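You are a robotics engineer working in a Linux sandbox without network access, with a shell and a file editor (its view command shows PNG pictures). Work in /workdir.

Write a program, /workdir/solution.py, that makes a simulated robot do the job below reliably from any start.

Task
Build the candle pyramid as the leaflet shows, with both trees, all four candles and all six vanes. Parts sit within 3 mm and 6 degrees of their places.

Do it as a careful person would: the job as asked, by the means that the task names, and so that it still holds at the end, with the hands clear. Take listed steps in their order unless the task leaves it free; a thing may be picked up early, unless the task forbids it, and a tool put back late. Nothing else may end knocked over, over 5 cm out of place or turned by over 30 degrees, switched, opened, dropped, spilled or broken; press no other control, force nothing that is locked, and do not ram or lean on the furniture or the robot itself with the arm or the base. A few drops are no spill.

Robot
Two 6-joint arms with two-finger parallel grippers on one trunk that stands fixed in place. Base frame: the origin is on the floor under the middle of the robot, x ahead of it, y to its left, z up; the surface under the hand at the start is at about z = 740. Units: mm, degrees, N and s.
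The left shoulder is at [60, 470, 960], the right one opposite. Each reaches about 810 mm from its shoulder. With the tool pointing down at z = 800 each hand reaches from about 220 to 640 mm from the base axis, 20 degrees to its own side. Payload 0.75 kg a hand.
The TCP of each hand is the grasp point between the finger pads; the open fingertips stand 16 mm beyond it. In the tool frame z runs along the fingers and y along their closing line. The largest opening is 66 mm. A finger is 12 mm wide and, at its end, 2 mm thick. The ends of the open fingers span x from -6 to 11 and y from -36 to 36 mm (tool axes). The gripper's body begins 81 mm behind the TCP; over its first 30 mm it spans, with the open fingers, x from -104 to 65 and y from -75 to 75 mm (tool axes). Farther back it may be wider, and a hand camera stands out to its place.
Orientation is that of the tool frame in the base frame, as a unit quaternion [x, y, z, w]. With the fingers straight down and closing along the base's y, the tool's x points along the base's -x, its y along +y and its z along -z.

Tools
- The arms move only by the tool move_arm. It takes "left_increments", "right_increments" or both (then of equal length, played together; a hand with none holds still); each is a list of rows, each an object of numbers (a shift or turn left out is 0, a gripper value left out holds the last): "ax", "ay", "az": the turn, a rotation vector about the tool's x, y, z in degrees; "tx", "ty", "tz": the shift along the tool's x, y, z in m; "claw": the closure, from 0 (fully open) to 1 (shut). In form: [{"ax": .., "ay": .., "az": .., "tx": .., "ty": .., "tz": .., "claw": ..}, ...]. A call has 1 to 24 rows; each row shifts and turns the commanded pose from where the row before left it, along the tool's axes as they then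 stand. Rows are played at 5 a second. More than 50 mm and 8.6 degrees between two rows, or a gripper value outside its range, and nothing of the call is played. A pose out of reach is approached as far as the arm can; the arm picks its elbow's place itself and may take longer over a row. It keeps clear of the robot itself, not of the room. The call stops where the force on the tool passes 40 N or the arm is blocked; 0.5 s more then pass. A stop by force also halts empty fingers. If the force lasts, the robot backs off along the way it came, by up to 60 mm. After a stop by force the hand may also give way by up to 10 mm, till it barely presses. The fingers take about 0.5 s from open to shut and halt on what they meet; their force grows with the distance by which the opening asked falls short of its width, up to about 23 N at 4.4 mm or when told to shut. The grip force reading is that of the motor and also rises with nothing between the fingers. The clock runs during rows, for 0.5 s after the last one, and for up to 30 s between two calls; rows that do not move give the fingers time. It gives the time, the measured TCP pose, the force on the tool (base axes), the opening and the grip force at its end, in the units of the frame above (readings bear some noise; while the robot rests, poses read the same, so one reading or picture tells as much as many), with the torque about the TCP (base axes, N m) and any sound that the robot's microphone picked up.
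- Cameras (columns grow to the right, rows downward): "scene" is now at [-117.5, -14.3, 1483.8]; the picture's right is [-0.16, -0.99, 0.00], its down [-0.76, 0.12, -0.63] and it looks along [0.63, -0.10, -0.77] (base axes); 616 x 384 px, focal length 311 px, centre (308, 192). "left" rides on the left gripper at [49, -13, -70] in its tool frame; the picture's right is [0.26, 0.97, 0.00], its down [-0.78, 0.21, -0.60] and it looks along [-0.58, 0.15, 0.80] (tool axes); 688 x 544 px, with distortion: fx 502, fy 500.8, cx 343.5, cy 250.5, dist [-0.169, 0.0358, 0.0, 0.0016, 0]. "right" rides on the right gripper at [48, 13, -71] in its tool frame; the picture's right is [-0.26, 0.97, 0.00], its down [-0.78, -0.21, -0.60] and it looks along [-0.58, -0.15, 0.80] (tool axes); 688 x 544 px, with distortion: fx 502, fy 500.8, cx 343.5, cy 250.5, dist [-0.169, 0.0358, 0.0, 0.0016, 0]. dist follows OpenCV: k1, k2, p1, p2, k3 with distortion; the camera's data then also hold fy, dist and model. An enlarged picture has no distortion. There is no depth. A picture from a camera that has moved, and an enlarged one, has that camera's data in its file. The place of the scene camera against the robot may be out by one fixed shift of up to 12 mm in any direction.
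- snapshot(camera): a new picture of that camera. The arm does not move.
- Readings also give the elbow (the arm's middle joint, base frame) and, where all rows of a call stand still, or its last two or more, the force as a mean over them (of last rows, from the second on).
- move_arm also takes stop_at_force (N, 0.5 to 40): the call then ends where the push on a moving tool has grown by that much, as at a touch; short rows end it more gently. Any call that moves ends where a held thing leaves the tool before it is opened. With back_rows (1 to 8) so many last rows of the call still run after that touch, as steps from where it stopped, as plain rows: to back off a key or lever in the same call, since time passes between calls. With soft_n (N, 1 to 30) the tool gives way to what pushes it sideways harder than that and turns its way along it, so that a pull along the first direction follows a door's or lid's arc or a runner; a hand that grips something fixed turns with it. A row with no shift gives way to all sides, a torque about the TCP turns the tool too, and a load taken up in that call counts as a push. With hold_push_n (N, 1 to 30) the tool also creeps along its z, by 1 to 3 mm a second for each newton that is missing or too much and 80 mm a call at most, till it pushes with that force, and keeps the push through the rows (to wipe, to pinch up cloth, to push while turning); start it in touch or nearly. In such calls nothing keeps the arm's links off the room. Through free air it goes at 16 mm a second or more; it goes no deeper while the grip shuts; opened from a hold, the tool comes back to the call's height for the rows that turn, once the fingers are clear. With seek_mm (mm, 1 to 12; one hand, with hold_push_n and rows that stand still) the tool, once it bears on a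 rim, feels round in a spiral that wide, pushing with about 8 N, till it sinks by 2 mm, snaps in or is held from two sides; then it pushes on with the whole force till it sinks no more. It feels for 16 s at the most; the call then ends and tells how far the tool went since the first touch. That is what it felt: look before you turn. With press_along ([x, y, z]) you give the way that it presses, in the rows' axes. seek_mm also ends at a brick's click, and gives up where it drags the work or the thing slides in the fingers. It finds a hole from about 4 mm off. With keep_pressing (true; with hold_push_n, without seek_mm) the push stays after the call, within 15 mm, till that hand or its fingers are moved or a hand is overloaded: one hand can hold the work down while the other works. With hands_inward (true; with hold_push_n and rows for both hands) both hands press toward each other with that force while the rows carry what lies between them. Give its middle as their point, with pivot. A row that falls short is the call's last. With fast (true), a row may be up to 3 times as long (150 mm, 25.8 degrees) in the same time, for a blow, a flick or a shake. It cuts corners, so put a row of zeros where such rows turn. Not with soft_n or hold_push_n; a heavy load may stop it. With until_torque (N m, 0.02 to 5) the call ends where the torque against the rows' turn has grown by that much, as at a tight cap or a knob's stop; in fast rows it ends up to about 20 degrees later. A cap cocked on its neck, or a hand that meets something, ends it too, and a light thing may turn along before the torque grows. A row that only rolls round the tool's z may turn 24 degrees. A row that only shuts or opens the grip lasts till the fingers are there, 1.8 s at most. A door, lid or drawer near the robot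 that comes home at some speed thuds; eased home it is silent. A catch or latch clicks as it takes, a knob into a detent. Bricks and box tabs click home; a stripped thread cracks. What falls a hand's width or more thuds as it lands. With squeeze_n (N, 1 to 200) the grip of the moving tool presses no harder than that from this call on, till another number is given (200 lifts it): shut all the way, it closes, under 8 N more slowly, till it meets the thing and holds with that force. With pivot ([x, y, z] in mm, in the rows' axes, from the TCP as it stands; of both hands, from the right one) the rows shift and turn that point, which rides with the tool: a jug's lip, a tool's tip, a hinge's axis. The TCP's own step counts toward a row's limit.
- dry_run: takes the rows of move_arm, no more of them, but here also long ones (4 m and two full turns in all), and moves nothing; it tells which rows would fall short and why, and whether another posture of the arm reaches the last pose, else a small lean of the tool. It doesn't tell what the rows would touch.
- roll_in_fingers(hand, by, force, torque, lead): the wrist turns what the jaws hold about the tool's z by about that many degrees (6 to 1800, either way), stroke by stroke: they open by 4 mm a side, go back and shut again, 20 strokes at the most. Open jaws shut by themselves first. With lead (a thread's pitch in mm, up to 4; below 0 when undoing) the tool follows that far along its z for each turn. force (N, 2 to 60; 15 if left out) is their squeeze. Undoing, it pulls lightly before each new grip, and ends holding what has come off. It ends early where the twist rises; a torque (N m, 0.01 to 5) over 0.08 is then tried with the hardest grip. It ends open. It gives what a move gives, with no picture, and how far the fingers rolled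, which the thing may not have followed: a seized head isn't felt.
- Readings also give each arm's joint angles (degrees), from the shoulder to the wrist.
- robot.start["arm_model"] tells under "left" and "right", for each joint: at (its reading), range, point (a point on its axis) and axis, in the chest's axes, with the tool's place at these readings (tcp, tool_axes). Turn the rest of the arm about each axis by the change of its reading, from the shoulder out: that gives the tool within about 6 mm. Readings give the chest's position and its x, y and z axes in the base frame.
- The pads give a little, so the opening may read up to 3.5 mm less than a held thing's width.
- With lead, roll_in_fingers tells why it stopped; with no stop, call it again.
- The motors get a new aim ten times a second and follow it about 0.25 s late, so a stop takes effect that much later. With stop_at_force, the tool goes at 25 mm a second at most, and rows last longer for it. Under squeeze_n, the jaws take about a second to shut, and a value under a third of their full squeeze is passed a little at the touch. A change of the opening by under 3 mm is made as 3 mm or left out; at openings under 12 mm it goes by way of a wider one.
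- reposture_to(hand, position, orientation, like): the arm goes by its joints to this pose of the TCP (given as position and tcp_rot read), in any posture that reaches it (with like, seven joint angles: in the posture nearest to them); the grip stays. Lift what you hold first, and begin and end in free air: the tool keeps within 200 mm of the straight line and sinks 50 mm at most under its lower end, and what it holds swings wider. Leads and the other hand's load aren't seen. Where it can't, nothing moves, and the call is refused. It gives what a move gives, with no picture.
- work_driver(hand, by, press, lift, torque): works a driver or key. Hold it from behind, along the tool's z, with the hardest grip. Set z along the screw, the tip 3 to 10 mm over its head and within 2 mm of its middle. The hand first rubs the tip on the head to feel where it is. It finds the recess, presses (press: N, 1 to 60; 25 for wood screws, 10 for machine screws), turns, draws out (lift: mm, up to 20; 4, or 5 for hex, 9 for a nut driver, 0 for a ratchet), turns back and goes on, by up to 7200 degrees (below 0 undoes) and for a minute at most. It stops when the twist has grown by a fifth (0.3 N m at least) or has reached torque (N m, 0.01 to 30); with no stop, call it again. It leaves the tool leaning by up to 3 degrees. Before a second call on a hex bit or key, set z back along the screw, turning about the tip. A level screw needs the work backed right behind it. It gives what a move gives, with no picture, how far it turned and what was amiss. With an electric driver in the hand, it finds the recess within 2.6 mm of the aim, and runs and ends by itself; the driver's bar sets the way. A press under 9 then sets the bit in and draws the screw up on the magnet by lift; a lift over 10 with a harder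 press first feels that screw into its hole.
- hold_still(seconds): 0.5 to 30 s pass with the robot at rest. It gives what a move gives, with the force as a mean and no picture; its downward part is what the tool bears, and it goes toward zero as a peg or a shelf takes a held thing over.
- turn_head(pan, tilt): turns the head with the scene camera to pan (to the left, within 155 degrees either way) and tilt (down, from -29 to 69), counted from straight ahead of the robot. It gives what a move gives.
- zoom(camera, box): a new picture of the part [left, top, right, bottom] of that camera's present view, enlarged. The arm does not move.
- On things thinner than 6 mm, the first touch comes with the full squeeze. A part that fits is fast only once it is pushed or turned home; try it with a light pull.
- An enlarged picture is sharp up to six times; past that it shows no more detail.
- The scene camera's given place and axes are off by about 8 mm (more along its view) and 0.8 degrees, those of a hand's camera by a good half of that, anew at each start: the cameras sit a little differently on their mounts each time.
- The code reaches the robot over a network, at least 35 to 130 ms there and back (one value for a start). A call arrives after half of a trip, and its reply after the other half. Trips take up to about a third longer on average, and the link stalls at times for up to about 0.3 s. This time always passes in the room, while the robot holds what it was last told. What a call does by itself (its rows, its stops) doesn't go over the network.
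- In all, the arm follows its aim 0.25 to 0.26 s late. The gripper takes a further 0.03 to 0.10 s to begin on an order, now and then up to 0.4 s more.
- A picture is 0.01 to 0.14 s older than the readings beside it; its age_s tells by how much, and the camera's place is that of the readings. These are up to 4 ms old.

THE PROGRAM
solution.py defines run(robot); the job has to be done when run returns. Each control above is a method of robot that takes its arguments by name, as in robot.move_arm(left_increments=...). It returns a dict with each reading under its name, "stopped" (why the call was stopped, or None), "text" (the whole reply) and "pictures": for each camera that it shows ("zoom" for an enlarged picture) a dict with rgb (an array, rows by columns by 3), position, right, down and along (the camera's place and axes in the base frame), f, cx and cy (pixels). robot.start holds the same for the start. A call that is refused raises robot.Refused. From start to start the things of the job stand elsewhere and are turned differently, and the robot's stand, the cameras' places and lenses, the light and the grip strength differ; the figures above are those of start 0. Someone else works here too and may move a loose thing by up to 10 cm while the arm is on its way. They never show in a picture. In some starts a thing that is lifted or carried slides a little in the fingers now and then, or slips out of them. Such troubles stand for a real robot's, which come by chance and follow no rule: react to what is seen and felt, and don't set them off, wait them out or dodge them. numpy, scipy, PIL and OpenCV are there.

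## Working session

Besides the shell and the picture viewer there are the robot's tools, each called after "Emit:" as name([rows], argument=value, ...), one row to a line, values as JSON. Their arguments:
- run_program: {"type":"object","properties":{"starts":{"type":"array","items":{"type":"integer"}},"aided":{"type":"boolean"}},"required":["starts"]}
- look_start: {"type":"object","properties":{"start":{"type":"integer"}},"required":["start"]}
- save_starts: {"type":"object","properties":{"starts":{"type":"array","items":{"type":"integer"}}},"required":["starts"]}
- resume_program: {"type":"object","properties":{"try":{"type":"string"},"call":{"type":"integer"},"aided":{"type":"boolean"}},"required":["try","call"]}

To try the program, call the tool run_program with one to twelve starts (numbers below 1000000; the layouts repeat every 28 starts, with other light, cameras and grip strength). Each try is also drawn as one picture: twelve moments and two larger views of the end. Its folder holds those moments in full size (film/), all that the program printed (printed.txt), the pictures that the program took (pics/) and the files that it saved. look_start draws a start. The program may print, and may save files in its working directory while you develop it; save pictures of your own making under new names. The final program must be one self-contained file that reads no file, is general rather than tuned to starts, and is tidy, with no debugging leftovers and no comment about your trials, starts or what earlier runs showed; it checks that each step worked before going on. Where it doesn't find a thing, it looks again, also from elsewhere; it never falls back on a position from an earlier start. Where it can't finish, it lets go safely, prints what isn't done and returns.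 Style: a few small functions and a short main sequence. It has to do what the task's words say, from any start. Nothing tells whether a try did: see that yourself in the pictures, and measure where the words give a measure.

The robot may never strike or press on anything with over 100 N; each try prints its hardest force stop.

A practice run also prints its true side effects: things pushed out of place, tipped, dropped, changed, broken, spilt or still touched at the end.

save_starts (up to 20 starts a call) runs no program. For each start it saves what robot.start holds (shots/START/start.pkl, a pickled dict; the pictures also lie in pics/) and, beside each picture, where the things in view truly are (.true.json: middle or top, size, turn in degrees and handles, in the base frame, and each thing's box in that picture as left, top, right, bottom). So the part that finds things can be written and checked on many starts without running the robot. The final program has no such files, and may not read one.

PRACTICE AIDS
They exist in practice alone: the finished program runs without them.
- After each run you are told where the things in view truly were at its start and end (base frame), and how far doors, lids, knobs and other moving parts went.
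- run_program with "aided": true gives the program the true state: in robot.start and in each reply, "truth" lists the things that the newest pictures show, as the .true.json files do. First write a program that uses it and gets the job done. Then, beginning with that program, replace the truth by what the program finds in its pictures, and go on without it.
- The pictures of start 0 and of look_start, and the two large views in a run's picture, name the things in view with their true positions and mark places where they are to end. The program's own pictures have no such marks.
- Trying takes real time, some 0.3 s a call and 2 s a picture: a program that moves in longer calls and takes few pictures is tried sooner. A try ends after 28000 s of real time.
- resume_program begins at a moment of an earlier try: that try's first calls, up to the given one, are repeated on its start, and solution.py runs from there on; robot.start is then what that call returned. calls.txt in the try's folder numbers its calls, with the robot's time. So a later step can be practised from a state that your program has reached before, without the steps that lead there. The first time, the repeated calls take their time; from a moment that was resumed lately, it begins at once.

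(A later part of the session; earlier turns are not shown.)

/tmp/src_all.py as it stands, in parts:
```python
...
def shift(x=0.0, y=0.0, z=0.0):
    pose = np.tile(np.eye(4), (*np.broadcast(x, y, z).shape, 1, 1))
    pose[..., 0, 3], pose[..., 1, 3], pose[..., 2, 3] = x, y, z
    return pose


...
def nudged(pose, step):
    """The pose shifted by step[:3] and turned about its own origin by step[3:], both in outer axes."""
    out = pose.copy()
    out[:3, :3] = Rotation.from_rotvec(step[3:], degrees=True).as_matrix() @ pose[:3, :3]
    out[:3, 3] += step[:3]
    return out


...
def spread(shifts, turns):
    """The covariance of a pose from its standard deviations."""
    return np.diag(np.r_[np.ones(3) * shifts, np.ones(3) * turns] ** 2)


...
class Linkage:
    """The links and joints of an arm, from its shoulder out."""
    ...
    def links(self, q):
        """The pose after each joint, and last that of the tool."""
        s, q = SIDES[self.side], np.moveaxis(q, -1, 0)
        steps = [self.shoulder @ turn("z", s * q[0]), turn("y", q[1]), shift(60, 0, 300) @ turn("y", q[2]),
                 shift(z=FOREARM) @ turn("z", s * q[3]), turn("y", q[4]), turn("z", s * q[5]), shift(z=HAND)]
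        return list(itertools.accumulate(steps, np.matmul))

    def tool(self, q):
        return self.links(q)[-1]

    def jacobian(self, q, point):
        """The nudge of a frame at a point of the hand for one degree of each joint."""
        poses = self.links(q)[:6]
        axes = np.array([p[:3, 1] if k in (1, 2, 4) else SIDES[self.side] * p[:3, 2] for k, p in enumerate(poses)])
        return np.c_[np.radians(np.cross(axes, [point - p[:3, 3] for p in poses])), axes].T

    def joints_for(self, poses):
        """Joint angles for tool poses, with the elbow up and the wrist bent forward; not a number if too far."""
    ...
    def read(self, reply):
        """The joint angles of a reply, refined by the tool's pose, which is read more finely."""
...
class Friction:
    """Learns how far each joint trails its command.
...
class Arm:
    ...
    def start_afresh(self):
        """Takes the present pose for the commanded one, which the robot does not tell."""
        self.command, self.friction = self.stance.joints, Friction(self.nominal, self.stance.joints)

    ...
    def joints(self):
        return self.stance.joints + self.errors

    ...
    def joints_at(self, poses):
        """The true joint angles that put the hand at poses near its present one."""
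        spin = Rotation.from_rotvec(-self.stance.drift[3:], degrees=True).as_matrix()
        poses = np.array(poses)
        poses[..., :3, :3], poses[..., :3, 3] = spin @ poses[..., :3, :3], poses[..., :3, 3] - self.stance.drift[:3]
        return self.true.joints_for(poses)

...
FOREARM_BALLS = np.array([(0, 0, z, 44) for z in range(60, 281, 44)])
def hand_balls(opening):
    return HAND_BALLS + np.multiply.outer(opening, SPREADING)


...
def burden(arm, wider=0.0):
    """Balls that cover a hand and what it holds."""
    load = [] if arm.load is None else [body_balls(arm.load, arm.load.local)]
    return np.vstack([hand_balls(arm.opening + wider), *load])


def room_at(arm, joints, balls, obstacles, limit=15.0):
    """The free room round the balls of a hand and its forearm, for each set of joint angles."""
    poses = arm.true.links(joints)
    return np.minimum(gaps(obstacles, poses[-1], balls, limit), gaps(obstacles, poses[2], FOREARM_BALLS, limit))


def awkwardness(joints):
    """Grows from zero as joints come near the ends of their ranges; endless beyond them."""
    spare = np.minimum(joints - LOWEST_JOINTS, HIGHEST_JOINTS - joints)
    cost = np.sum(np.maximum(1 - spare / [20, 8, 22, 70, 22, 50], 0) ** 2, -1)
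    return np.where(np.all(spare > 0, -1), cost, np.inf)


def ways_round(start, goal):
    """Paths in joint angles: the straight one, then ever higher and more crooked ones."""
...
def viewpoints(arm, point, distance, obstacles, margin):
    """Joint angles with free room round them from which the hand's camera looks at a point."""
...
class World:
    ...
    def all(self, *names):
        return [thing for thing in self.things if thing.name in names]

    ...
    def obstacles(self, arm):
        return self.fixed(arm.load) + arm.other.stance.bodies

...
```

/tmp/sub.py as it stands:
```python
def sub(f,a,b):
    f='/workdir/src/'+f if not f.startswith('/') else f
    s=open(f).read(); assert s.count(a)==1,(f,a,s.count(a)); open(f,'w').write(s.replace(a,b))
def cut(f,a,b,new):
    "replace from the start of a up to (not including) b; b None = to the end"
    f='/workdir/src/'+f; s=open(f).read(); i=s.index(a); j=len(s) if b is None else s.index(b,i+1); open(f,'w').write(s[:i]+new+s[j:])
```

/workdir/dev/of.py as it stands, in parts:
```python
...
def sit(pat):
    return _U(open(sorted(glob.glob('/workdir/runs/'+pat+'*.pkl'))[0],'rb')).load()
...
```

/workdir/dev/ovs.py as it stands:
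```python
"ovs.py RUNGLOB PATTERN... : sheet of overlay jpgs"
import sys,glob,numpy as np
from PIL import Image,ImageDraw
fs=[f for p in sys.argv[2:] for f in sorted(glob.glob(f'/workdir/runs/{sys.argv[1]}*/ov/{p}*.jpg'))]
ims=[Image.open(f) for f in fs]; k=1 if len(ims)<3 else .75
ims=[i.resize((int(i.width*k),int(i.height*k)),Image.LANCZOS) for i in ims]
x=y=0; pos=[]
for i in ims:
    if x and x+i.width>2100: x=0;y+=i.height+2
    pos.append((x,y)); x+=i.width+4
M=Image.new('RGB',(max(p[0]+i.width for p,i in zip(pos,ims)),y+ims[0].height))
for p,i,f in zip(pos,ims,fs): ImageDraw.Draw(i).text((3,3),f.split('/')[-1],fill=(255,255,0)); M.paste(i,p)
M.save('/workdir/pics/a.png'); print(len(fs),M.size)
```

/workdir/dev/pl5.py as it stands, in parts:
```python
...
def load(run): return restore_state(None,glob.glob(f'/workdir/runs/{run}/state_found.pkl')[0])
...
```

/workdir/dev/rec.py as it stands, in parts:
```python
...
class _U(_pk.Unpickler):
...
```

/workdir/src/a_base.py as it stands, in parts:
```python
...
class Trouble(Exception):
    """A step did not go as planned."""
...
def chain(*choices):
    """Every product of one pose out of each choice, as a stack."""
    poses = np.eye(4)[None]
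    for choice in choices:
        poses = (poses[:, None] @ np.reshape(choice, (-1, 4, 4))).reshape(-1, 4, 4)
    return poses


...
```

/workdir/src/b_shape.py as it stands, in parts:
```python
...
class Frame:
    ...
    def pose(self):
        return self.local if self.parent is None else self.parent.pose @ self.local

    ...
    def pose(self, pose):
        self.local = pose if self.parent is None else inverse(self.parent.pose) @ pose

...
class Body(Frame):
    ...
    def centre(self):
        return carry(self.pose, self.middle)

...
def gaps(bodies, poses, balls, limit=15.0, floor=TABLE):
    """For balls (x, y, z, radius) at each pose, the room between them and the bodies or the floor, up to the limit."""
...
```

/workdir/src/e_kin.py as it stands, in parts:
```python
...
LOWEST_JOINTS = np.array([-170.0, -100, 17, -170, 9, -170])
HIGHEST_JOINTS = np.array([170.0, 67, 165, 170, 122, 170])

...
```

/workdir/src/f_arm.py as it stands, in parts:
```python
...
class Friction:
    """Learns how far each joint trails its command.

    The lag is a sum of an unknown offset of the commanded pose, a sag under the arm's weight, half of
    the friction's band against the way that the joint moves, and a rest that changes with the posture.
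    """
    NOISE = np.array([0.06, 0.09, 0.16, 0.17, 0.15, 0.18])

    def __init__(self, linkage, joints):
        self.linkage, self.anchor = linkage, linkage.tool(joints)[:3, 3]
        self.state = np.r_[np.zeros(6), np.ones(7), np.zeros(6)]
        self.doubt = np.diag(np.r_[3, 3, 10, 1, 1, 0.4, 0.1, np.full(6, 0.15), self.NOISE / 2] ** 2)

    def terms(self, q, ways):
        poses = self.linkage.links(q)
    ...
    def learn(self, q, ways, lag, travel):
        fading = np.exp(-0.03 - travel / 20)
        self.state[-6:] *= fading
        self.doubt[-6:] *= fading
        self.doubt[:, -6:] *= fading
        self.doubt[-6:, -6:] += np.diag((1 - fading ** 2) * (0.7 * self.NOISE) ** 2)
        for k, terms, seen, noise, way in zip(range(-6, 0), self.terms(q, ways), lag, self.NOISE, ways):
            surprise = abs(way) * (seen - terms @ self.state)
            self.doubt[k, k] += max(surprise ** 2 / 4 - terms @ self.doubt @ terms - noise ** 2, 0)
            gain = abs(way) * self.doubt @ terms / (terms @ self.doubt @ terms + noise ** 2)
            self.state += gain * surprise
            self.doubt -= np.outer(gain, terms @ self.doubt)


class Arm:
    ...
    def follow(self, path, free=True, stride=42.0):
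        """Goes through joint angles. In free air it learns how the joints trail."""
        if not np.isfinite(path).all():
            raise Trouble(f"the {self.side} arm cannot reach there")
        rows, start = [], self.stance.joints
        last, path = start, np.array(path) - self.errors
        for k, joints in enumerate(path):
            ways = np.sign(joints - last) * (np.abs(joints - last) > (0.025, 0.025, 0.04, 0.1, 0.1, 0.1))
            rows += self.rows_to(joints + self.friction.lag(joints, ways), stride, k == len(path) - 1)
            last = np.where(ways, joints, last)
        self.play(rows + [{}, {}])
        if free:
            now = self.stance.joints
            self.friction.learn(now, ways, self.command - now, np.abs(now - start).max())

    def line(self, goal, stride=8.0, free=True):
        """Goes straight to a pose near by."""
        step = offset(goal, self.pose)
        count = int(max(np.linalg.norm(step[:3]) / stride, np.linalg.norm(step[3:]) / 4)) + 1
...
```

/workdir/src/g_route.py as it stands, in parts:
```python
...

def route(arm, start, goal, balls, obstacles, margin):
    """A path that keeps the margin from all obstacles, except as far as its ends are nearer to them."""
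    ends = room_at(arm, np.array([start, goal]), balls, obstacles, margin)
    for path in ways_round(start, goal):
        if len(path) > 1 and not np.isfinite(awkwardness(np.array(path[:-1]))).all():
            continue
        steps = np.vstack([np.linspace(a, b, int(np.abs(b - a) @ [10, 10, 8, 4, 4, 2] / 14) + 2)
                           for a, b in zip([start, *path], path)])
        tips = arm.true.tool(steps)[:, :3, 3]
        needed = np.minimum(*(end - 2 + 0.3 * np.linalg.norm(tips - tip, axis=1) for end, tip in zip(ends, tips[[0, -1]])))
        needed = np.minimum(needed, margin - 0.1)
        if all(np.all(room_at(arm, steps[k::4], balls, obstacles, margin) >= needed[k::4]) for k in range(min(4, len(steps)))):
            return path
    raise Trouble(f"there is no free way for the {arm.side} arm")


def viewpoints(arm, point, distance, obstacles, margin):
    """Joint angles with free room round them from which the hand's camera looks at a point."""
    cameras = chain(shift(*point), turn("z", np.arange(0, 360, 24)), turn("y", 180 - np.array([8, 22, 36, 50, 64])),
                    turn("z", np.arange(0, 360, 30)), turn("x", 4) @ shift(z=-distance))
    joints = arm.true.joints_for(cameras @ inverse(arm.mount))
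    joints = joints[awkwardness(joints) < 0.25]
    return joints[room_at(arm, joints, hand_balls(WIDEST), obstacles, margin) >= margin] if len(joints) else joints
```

View /workdir/pics/a.png

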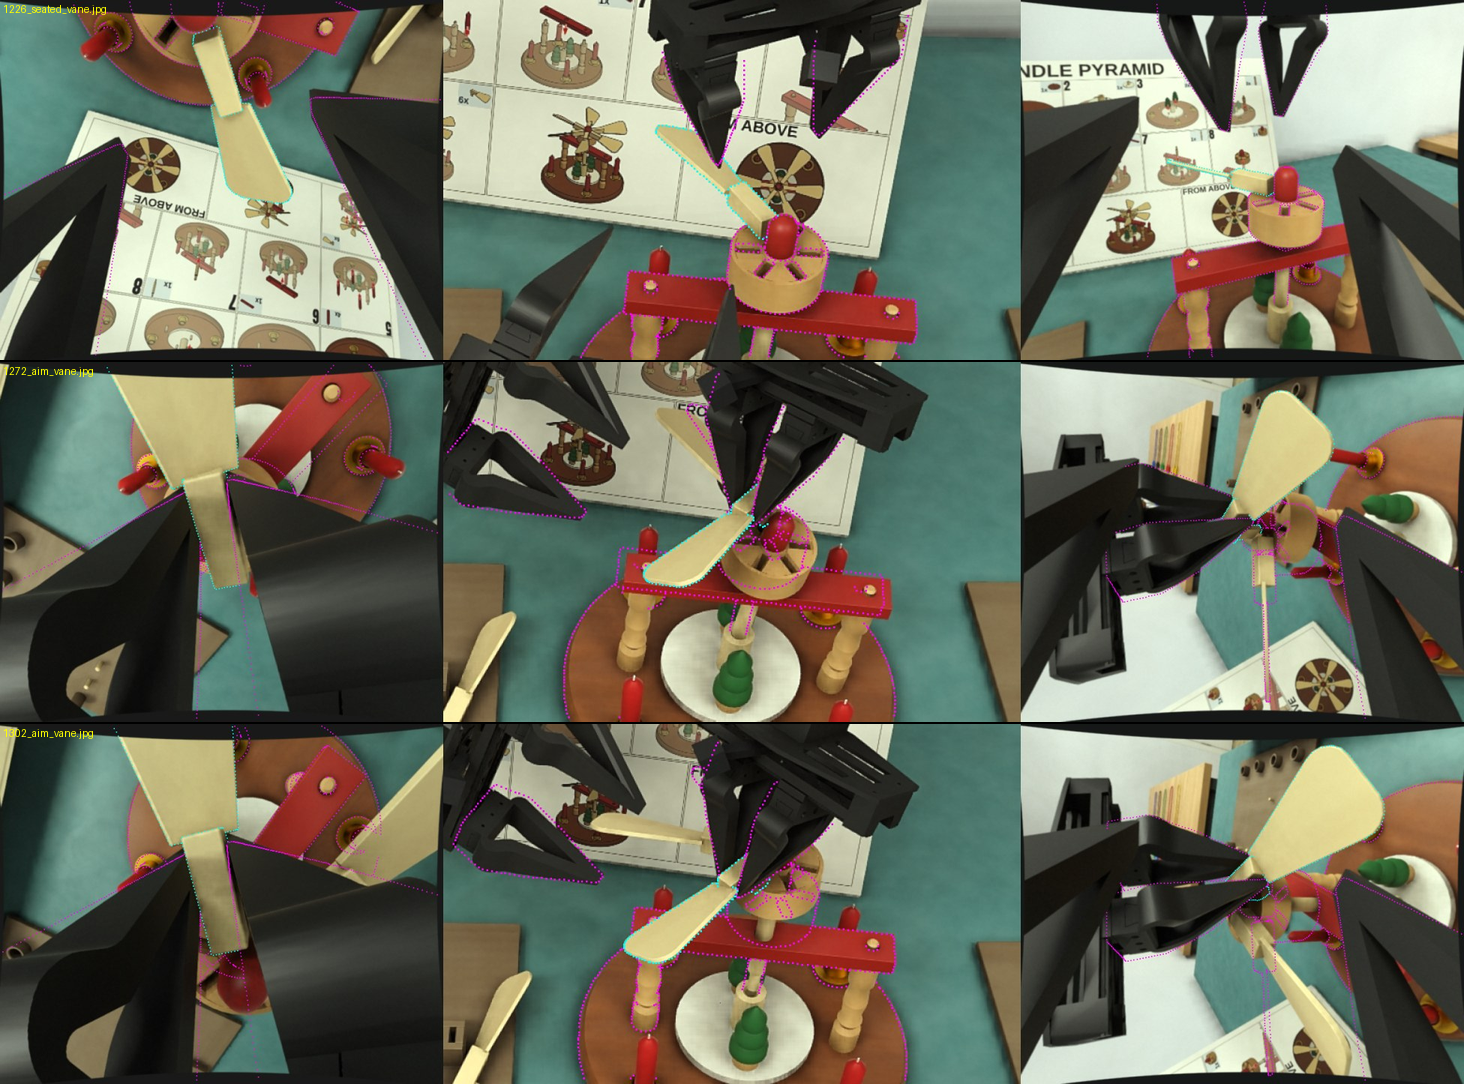

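```bash
cd /workdir/dev && cat mem.py | head -20; cat > fr.py <<'EOF'
from of import *
def st(p): return _U(open(glob.glob('/workdir/runs/'+p)[0],'rb')).load()[1]
for run in sys.argv[1:]:
  for n in ('calibrated','tree2','candle3','candle4','beam1','shaft1','hub1','vane1','vane2','vane4','vane6'):
    try: w=st(f'{run}*/state_{n}.pkl')
    except Exception as e: continue
    for a in w.arms: print(run,n,a.side,a.friction.state.round(2)[:13])
EOF
python fr.py 033_start90 | grep right; python fr.py 033_start89 | awk 'NR%4<2'; grep "feed settle" ../runs/033_start90/out.txt | sed -n '1,400p' | sed -e 's/  */ /g' | awk '{gsub(/[\[\]]/," "); m=sqrt($4*$4+$5*$5+$6*$6); if(m>5) printf "%d:%.0f ", NR, m}'
```

```text
import of,resource,tracemalloc
from of import *
def st(p):
    c,w=of._U(open(glob.glob('/workdir/runs/'+p)[0],'rb')).load()
    for t in w.things: t.__dict__.setdefault('failed_grips',[]); t.__dict__.setdefault('setbacks',0)
    return w
if __name__=='__main__':
  tracemalloc.start()
  def T(name,f):
    tracemalloc.reset_peak(); t=time.time(); r=f(); print(name,round(time.time()-t,1),'s',tracemalloc.get_traced_memory()[1]//1e6,'MB',resource.getrusage(0).ru_maxrss//1000); return r
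  w=st('032_start59/state_post2.pkl'); T('candle',lambda:pick_plan(w,w.loose('candle'),free_seats(w,'candle')))
  T('beam',lambda:pick_plan(w,w.loose('beam'),free_seats(w,'beam')))
  w=st('032_start59/state_vane1.pkl'); T('vane',lambda:pick_plan(w,w.loose('vane'),free_seats(w,'vane')))
  for v in w.loose('vane')[:2]: T('hook',lambda:hook_plan(w,v))
  T('view',lambda:viewpoints(w.arms[0],w.one('hub').position,220,w.fixed(),30))
9:6 43:7 44:6 47:9 51:11 55:6 58:6 59:8 63:17 64:6 69:29 70:7 84:56 85:9 88:18 91:8 97:7 99:6 106:7 112:5 113:9 114:8 120:55 121:11 124:24 127:20 132:186 133:273 134:328 135:396 
```

```bash
cd /workdir/dev && sed -i 's/^def st(p).*/from mem import st/' fr.py && python fr.py 033_start90 | grep right; python fr.py 033_start89 | awk 'NR%4<2'
```

```text
033_start90 calibrated right [-1.28 -0.26 -3.08 -0.1   0.84  0.07  0.96  0.98  0.98  0.97  0.98  0.98  0.95]
033_start90 tree2 right [-2.05 -0.53 -3.45 -0.1   0.95 -0.03  1.06  0.97  0.99  0.99  1.02  0.95  0.98]
033_start90 candle3 right [-2.15 -0.8  -3.41 -0.08  0.9  -0.06  1.05  0.97  0.99  0.96  1.02  1.01  1.12]
033_start90 candle4 right [-2.3  -0.83 -3.79 -0.09  0.9  -0.08  1.07  0.97  1.    0.92  1.07  0.95  1.29]
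033_start90 beam1 right [-2.34 -0.84 -3.88 -0.09  0.91 -0.09  1.08  1.01  1.01  0.89  1.05  0.96  1.3 ]
033_start90 shaft1 right [-2.41 -0.88 -4.   -0.1   0.93 -0.1   1.09  1.01  1.03  0.88  1.09  0.96  1.31]
033_start90 hub1 right [-2.45 -0.88 -4.07 -0.08  0.95 -0.1   1.09  1.    1.04  0.86  1.07  0.97  1.34]
033_start90 vane1 right [-2.48 -0.88 -4.16 -0.07  0.96 -0.1   1.1   1.01  1.05  0.87  1.08  0.99  1.36]
033_start90 vane2 right [-2.51 -0.9  -4.26 -0.07  0.98 -0.11  1.12  1.    1.06  0.86  1.09  0.98  1.34]
033_start90 vane4 right [-2.54 -0.9  -4.27 -0.07  0.97 -0.11  1.12  1.    1.07  0.86  1.08  0.99  1.32]
033_start89 calibrated left [ -1.9    2.86 -14.9    1.52   0.84  -0.17   1.01   1.07   0.95   0.87   1.02   0.97   1.02]
033_start89 tree2 right [-2.02 -0.56 -4.32 -0.37  0.72  0.17  0.97  1.15  0.97  0.99  0.97  0.76  1.08]
033_start89 candle3 left [ -1.75   2.47 -14.51   1.47   0.75  -0.22   1.03   1.07   0.99   1.06   0.95   0.93   1.04]
033_start89 candle4 right [-2.17 -0.63 -4.68 -0.41  0.68  0.22  0.96  1.14  0.98  0.99  0.98  0.79  1.23]
033_start89 beam1 left [ -1.85   2.38 -14.22   1.44   0.74  -0.23   1.02   1.1    1.     1.05   0.99   0.96   1.08]
033_start89 shaft1 right [-2.15 -0.64 -4.64 -0.39  0.66  0.22  0.95  1.13  0.99  0.98  0.95  0.81  1.19]
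033_start89 hub1 left [ -1.78   2.33 -14.1    1.44   0.73  -0.24   1.03   1.11   1.     1.07   0.99   0.94   1.06]
033_start89 vane1 right [-2.18 -0.63 -4.79 -0.37  0.66  0.22  0.96  1.15  1.    1.    0.95  0.8   1.26]
033_start89 vane2 left [ -2.09   2.   -13.65   1.4    0.72  -0.26   1.02   1.05   1.02   1.03   0.96   0.97   1.06]
033_start89 vane4 right [-2.17 -0.65 -4.86 -0.35  0.64  0.21  0.96  1.14  1.    1.    0.86  0.78  1.26]
033_start89 vane6 left [ -2.53   1.82 -13.12   1.36   0.73  -0.27   0.99   1.01   1.     1.07   1.02   0.95   1.04]
```

```bash
cd /workdir/dev && python ovs.py 033_start91 1065 1075 && cat > t1.py <<'EOF'
from of import *
w,pics,part=sit('033_start91/ov/1075')
arm=w.arms[0]; print(arm.joints, arm.pose, part.centre)
ob=w.obstacles(arm); B=burden(arm)
for o in ob:
    g=room_at(arm,arm.joints[None],B,[o],40)[0]
    if g<40: print(o.name,o.centre.round(),g, gaps([o],arm.pose[None],hand_balls(arm.opening),40), gaps([o],arm.true.links(arm.joints)[2][None],FOREARM_BALLS,40))
for nm,f in (('up',lambda d:shift(z=d)@arm.pose),('back',lambda d:arm.pose@shift(z=-d)),('y',lambda d:shift(y=d)@arm.pose),('-x',lambda d:shift(-d)@arm.pose)):
    P=np.array([f(d) for d in range(0,161,20)]); q=arm.joints_at(P); print(nm,room_at(arm,q,B,ob,40).round(),awkwardness(q).round(1))
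EOF
python t1.py
```

```text
2 (1956, 480)
[ 66.13  41.23  84.51 -25.13  70.26 -19.55] [[  0.07   0.96   0.28 315.92]
 [  0.91  -0.18   0.37 101.43]
 [  0.4    0.23  -0.89 793.15]
 [  0.     0.     0.     1.  ]] [305.5   75.62 782.95]
base [482.  85. 761.] 29.64559732142959 [38.] [40.]
leaflet [898. 115. 871.] 29.64559732142959 [38.] [40.]
rack [ 487. -255.  754.] 29.64559732142959 [38.] [40.]
tray [485. 371. 755.] 29.64559732142959 [38.] [40.]
candle [413.  13. 797.] 29.64559732142959 [38.] [40.]
candle [554.  15. 798.] 29.64559732142959 [38.] [40.]
candle [410. 154. 797.] 29.64559732142959 [38.] [40.]
candle [551. 157. 799.] 29.64559732142959 [38.] [40.]
post [407.  83. 816.] 29.64559732142959 [36.69] [40.]
post [557.  86. 817.] 29.64559732142959 [38.] [40.]
shaft [482.  85. 848.] 29.64559732142959 [38.] [40.]
turntable [482.  84. 785.] 29.64559732142959 [38.] [40.]
hub [482.  85. 914.] 29.64559732142959 [38.] [40.]
tree [479. 118. 801.] 29.64559732142959 [38.] [40.]
tree [485.  51. 801.] 29.64559732142959 [38.] [40.]
vane [516.  26. 910.] 29.64559732142959 [38.] [40.]
vane [449. 144. 912.] 29.64559732142959 [38.] [40.]
vane [415.  85. 911.] 14.685856149703241 [15.2] [40.]
vane [550.  85. 911.] 29.64559732142959 [38.] [40.]
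beam [482.  84. 865.] 25.6080233769475 [25.35] [40.]
trunk [-10.   0. 870.] 29.64559732142959 [35.56] [40.]
palm [ 327. -540. 1232.] 29.64559732142959 [38.] [40.]
finger [ 280. -492. 1125.] 29.64559732142959 [38.] [40.]
finger [ 280. -587. 1125.] 29.64559732142959 [38.] [40.]
link [  21. -456. 1119.] 29.64559732142959 [38.] [40.]
link [ 141. -494. 1276.] 29.64559732142959 [38.] [40.]
up [15. -3. -9.  3. 19. 22. 24. 28. 32.] [0. 0. 0. 0. 0. 0. 0. 0. 0.]
back [15.  2.  6. 21. 35. 40. 40. 40. 40.] [0. 0. 0. 0. 0. 0. 0. 0. 0.]
y [15.  6.  0.  7. 20. 27. 23. 16. 12.] [0. 0. 0. 0. 0. 0. 0. 0. 0.]
-x [ 15.  14.   2.  -1.  -2. -12. -26. -35. -45.] [0. 0. 0. 0. 0. 0. 0. 0. 0.]
```

View /workdir/pics/a.png

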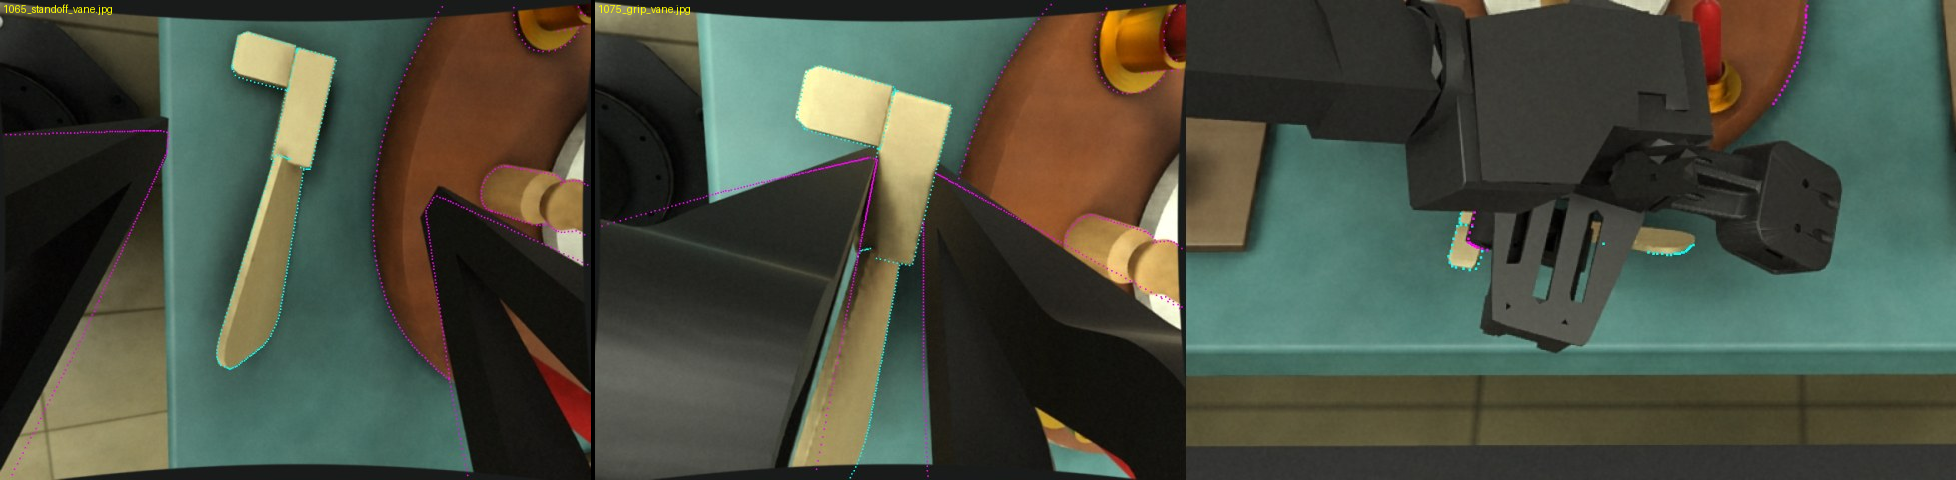

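```bash
cd /workdir/dev && cat > t2.py <<'EOF'
from of import *
def moves(run,side):
    L=pickle.load(open(glob.glob(f'/workdir/runs/{run}*/log.pkl')[0],'rb')); lk=Linkage(side)
    q=lk.read(L[1]); P=lk.tool(q); out=[]; q0=q; start=q
    for k,r in enumerate(L[2:],2):
        rows=r['args'].get(side+'_increments') if r['call']=='move_arm' else None
        if not rows: continue
        Ps=[P]
        for row in rows:
            if 'tx' in row:
                P=P@nudged(np.eye(4),np.array([row[a] for a in('tx','ty','tz','ax','ay','az')])*[1000,1000,1000,1,1,1]); Ps.append(P)
        if r['stopped']: break
        if len(Ps)>2: c=lk.joints_for(np.array(Ps[-3:])); ways=np.sign(c[-1]-c[0])
        if rows[-1]=={} and len(rows)>1 and rows[-2]=={} or rows==[{}]:
            q=lk.read(r); tr=np.abs(q-start).max(); start=q
            if tr>8: out.append((k,q,ways,lk.joints_for(P)-q,tr))
    return lk,q0,out
class F2(Friction):
    TH=6;SZ=np.array([2,2,2,.5,.5,.5])
    def learn(s,q,ways,lag,travel):
        fading=np.exp(-0.03-travel/20); s.state[-6:]*=fading
        worst=np.max(np.abs(ways*(lag-s.lag(q,ways)))/s.NOISE); s.state[-6:]/=fading; s.worst=worst
        s.doubt[:6,:6]+=np.clip((worst/s.TH)**2-1,0,25)*np.diag(s.SZ**2)
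        Friction.learn(s,q,ways,lag,travel)
for run,side in (('033_start90','right'),('033_start91','left'),('033_start92','right'),('033_start89','left')):
    lk,q0,M=moves(run,side)
    for cls in (Friction,F2):
        f=cls(lk,q0); E=[]
        for k,q,ways,lag,tr in M:
            st=f.state.copy(); f.state[-6:]*=np.exp(-.03-tr/20); e=lk.jacobian(q,lk.tool(q)[:3,3])@(lag-f.lag(q,ways)); f.state=st
            f.learn(q,ways,lag,tr); E.append(np.linalg.norm(e[:3]))
        print(run,side,cls.__name__,' '.join(f'{e:.0f}' for e in E))
EOF
python t2.py
```

```text
033_start90 right Friction 3 2 1 4 4 2 1 2 2 3 2 2 3 1 3 1 2 2 5 3 2 5 3 2 4 3 5 2 1 1 4 1 1 1 2 3 2 5 2 9 11 8 10 5 11 15 12 16 6 13 19 17 20 8 13 21 18 23 29 42 35 40 17 17 38 15 40 40 42 21 17 39 12 42 41 17 37 16 15 40 42 44 36 11 21 40 35 16 40 37 14 35 19 16 38 38 21 36 13 33 24 39 39 36 35 18 38 15 23 17 28 19 40 64 14 13 73 197 347 212 298 153 540 525 365 305 1683 413
033_start90 right F2 3 2 1 4 4 2 1 2 2 3 2 2 1 2 2 1 1 3 5 2 2 5 2 2 4 4 5 1 2 2 1 1 1 4 2 2 4 3 2 7 3 1 0 1 5 2 2 2 1 5 3 2 1 2 1 3 1 2 19 3 2 3 2 1 13 8 4 5 5 5 3 5 5 3 2 2 4 2 2 1 3 2 2 10 9 4 4 5 1 3 2 5 4 1 5 2 3 3 2 4 7 19 2 4 1 2 7 2 7 4 4 0 4 31 35 2 58 203 351 193 259 163 473 350 143 248 1345 809
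033_start91 left Friction 2 6 3 2 1 1 3 2 2 2 1 2 2 0 2 2 1 2 2 2 1 1 3 1 1 1 1 4 3 4 2 3 2 4 2 1 2 2 2 2 0 2 2 1 3 4 2 2 2 1 2 2 5 4 4 3 5 2 2 3 4 3 3 6 3
033_start91 left F2 2 5 8 2 1 2 3 2 2 2 1 2 1 0 2 2 1 2 1 2 1 1 3 1 1 1 1 4 3 4 2 2 1 4 1 2 1 1 2 1 2 2 2 1 2 3 1 1 2 1 1 3 4 4 5 2 4 2 3 1 3 1 2 6 2
033_start92 right Friction 3 3 1 2 3 4 1 2 3 3 2 3 4 3 1 2 2 2 4 6 3 1 1 1 1 5 1 3 3 1 3 3 2 4 2 2 3 3 3 3 4 4 5 2 3 2 3 4 2 4 3 3 4 3 4 3 4 3 5 3 6 2 3 3 3 4 5 3 5 2 5 4 5
033_start92 right F2 3 3 1 2 3 4 1 1 2 3 1 1 2 4 5 3 1 1 4 6 4 2 3 0 0 5 1 2 2 1 3 4 2 3 1 2 2 2 5 2 3 3 5 1 2 3 3 2 1 3 1 2 3 2 0 3 2 1 3 2 4 2 1 1 0 1 3 1 2 3 2 3 2
033_start89 left Friction 3 4 2 3 1 3 4 8 3 3 6 3 2 3 4 5 2 3 1 4 2 3 3 5 3 3 1 3 1 3 1 3 3 3 3 3 2 3 3 1 3 1 2 3 4 3 4 6 2 4 8 2 3 2 3 8 1 2 3 4 3 2 3 8 2 5 1 3 2 3 3 5 2 2 2 2
033_start89 left F2 3 3 4 1 2 1 1 6 5 1 3 2 3 2 3 5 1 1 1 2 2 1 2 3 2 2 1 2 1 0 1 2 2 1 2 3 1 2 1 2 2 2 4 4 3 2 0 2 2 4 6 2 3 2 2 4 2 1 1 1 1 1 1 4 2 3 2 1 2 2 2 2 3 2 1 2
```

```bash
cd /workdir/dev && cat sub.py && cat > e1.py <<'EOF'
from sub import *
sub('e_kin','HIGHEST_JOINTS = np.array([170.0, 67, 165, 170, 122, 170])','HIGHEST_JOINTS = np.array([170.0, 67, 150, 170, 122, 170])')
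sub('f_arm','''        self.doubt[-6:, -6:] += np.diag((1 - fading ** 2) * (0.7 * self.NOISE) ** 2)
''','''        self.doubt[-6:, -6:] += np.diag((1 - fading ** 2) * (0.7 * self.NOISE) ** 2)
        worst = np.max(np.abs(ways * (lag - self.lag(q, ways))) / self.NOISE)
        print(f"   surprise {worst:.1f} travel {travel:.0f}") if worst > 9 else 0  #D
        self.doubt[:6, :6] += np.clip((worst / 6) ** 2 - 1, 0, 25) * spread(2, 0.5)
''')
sub('f_arm','''    The lag is a sum of an unknown offset of the commanded pose, a sag under the arm's weight, half of
    the friction's band against the way that the joint moves, and a rest that changes with the posture.
''','''    The lag is a sum of an unknown offset of the commanded pose, a sag under the arm's weight, half of
    the friction's band against the way that the joint moves, and a rest that changes with the posture.
    After a great surprise the offset is learnt anew, as the robot shifts a command that it cannot reach.
''')
sub('f_arm','''        if free:
            now = self.stance.joints
''','''        now = self.stance.joints
        if np.abs(now - path[-1]).max() > 9:
            self.start_afresh()
            raise Trouble(f"the {self.side} arm did not get where it was sent")
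        if free:
''')
cut('g_route','def route(','def viewpoints(','''def direct_route(arm, start, goal, balls, obstacles, margin):
    """A path that keeps the margin from all obstacles, except as far as its ends are nearer to them; or none."""
    ends = room_at(arm, np.array([start, goal]), balls, obstacles, margin)
    for path in ways_round(start, goal):
        if len(path) > 1 and not np.isfinite(awkwardness(np.array(path[:-1]))).all():
            continue
        steps = np.vstack([np.linspace(a, b, int(np.abs(b - a) @ [10, 10, 8, 4, 4, 2] / 14) + 2)
                           for a, b in zip([start, *path], path)])
        tips = arm.true.tool(steps)[:, :3, 3]
        needed = np.minimum(*(end - 2 + 0.3 * np.linalg.norm(tips - tip, axis=1) for end, tip in zip(ends, tips[[0, -1]])))
        needed = np.minimum(needed, margin - 0.1)
        if all(np.all(room_at(arm, steps[k::4], balls, obstacles, margin) >= needed[k::4]) for k in range(min(4, len(steps)))):
            return path
    return None


def way_out(arm, joints, balls, obstacles):
    """The roomiest way of short shifts that leads a hand out of a narrow place, in joint angles."""
    shifts = shift(*np.array(list(itertools.product((-14, 0, 14), repeat=3))).T)
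    ways = [[joints]]
    for _ in range(9):
        ends = arm.true.joints_for(chain(shifts, arm.true.tool(np.array([way[-1] for way in ways]))))
        ways = [way + [end] for way, end in zip(ways * len(shifts), ends) if np.isfinite(awkwardness(end))] or ways
        ways = np.array(ways)[np.unique(np.array(ways)[:, -1].round(2), axis=0, return_index=True)[1]]
        rooms = room_at(arm, ways[:, 1:], balls, obstacles, 45)
        ways = [list(way) for way in ways[np.argsort(-2 * rooms.min(1) - rooms[:, -1])[:8]]]
        if rooms[:, -1].max() > 40:
            break
    return ways[0][1:]


def route(arm, start, goal, balls, obstacles, margin):
    """A free path between two postures, by a way out of either if they are hemmed in."""
    path = direct_route(arm, start, goal, balls, obstacles, margin)
    if path is not None:
        return path
    out, back = (way_out(arm, end, balls, obstacles) for end in (start, goal))
    path = direct_route(arm, out[-1], back[-1], balls, obstacles, 0.7 * margin) if out and back else None
    if path is None:
        raise Trouble(f"there is no free way for the {arm.side} arm")
    return out + path + back[-2::-1] + [goal]


''')
EOF
python e1.py; cat ../src/a_base.py | sed -n 1,104p; grep -n "def gaps" -A28 ../src/b_shape.py
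```

```text
def sub(f,a,b):
    f='/workdir/src/'+f if not f.startswith('/') else f
    s=open(f).read(); assert s.count(a)==1,(f,a,s.count(a)); open(f,'w').write(s.replace(a,b))
def cut(f,a,b,new):
    "replace from the start of a up to (not including) b; b None = to the end"
    f='/workdir/src/'+f; s=open(f).read(); i=s.index(a); j=len(s) if b is None else s.index(b,i+1); open(f,'w').write(s[:i]+new+s[j:])
"""Builds the candle pyramid with two arms, guided by fitting models of the parts to camera pictures.

Lengths are in mm and angles in degrees. A pose is a 4 x 4 matrix in the robot's base frame.
"""
import functools
import itertools

import cv2
import numpy as np
from scipy.linalg import block_diag
from scipy.spatial import ConvexHull, cKDTree
from scipy.spatial.transform import Rotation

TABLE = 740.0
UP = np.array([0.0, 0.0, 1.0])


class Trouble(Exception):
    """A step did not go as planned."""


SETBACKS = Trouble, ValueError, IndexError


def best(entries):
    return max(entries, key=lambda entry: entry[0])


def cheapest(entries):
    return min(entries, key=lambda entry: entry[0], default=(np.inf,))


# ---------------------------------------------------------------- poses

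def unit(v):
    return v / np.maximum(np.linalg.norm(v, axis=-1, keepdims=True), 1e-12)


def shift(x=0.0, y=0.0, z=0.0):
    pose = np.tile(np.eye(4), (*np.broadcast(x, y, z).shape, 1, 1))
    pose[..., 0, 3], pose[..., 1, 3], pose[..., 2, 3] = x, y, z
    return pose


def turn(axis, angle):
    i, j = {"x": (1, 2), "y": (2, 0), "z": (0, 1)}[axis]
    c, s = np.cos(np.radians(angle)), np.sin(np.radians(angle))
    pose = np.tile(np.eye(4), (*np.shape(c), 1, 1))
    pose[..., i, i], pose[..., i, j], pose[..., j, i], pose[..., j, j] = c, -s, s, c
    return pose


def chain(*choices):
    """Every product of one pose out of each choice, as a stack."""
    poses = np.eye(4)[None]
    for choice in choices:
        poses = (poses[:, None] @ np.reshape(choice, (-1, 4, 4))).reshape(-1, 4, 4)
    return poses


def inverse(pose):
    out = pose.copy()
    out[..., :3, :3] = np.swapaxes(pose[..., :3, :3], -1, -2)
    out[..., :3, 3:] = -out[..., :3, :3] @ pose[..., :3, 3:]
    return out


def carry(pose, points):
    """Points taken along by a pose, or by each of a stack of poses."""
    place = pose[:3, 3] if pose.ndim == 2 else pose[..., None, :3, 3]
    return np.asarray(points, float) @ np.swapaxes(pose[..., :3, :3], -1, -2) + place


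def nudged(pose, step):
    """The pose shifted by step[:3] and turned about its own origin by step[3:], both in outer axes."""
    out = pose.copy()
    out[:3, :3] = Rotation.from_rotvec(step[3:], degrees=True).as_matrix() @ pose[:3, :3]
    out[:3, 3] += step[:3]
    return out


def offset(pose, origin):
    """The step that nudges origin into pose."""
    spin = Rotation.from_matrix(pose[:3, :3] @ origin[:3, :3].T).as_rotvec(degrees=True)
    return np.r_[pose[:3, 3] - origin[:3, 3], spin]


def lever(arm):
    """Turns a nudge about one point into the same nudge about a point that lies so far from it."""
    matrix = np.eye(6)
    matrix[:3, 3:] = np.radians(np.cross(np.eye(3), arm)).T
    return matrix


def angle_between(a, b):
    return np.degrees(np.arccos(np.clip(np.sum(unit(a) * unit(b), axis=-1), -1, 1)))


def heading(v):
    return np.degrees(np.arctan2(v[1], v[0]))


def wrapped(angle, period=360.0):
    return (angle + period / 2) % period - period / 2
176:def gaps(bodies, poses, balls, limit=15.0, floor=TABLE):
177-    """For balls (x, y, z, radius) at each pose, the room between them and the bodies or the floor, up to the limit."""
178-    centres = carry(poses, balls[..., :3])
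179-    radii = np.broadcast_to(balls[..., 3], centres.shape[:-1])
180-    points, reach = np.ascontiguousarray(centres.reshape(-1, 3).T), limit + radii.ravel()
181-    room, low, high = points[2] - floor, points - reach, points + reach
182-    least, most = low.min(1, initial=np.inf), high.max(1, initial=-np.inf)
183-    for body in bodies:
184-        corners = carry(body.pose, body.corners)
185-        a, b = corners.min(0), corners.max(0)
186-        if np.all((least < b) & (most > a)):
187-            near = np.flatnonzero((low[2] < b[2]) & (low[1] < b[1]) & (high[1] > a[1]) & (low[0] < b[0]) & (high[0] > a[0]))
188-            room[near] = np.minimum(room[near], body.distance(points[:, near].T, reach[near]))
189-    return np.minimum((room.reshape(radii.shape) - radii).min(-1), limit)
190-
191-
192-def screened(bodies, points, eyes):
193-    """Whether bodies stand in the lines of sight to some points."""
194-    line = points[..., None, :] + unit(eyes - points)[..., None, :] * np.arange(32, 230, 14)[:, None]
195-    return gaps(bodies, np.eye(4), np.insert(line, 3, 8.0, -1), 5, -np.inf) < 0
196-
197-
198-def inset(region, points):
199-    """How far points lie inside of a level region, given by the lines round it."""
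200-    return -np.max(points[..., :2] @ region[:, :2].T + region[:, 2], -1)
201-
202-
203-def cast(bodies, eye, rays):
204-    """What unit rays meet first: the distance, the material and the solid's number (100 a body)."""Traceback (most recent call last):
  File "/workdir/dev/e1.py", line 2, in <module>
    sub('e_kin','HIGHEST_JOINTS = np.array([170.0, 67, 165, 170, 122, 170])','HIGHEST_JOINTS = np.array([170.0, 67, 150, 170, 122, 170])')
    ~~~^^^^^^^^^^^^^^^^^^^^^^^^^^^^^^^^^^^^^^^^^^^^^^^^^^^^^^^^^^^^^^^^^^^^^^^^^^^^^^^^^^^^^^^^^^^^^^^^^^^^^^^^^^^^^^^^^^^^^^^^^^^^^^^^^^^
  File "/workdir/dev/sub.py", line 3, in sub
    s=open(f).read(); assert s.count(a)==1,(f,a,s.count(a)); open(f,'w').write(s.replace(a,b))
      ~~~~^^^
FileNotFoundError: [Errno 2] No such file or directory: '/workdir/src/e_kin'
```

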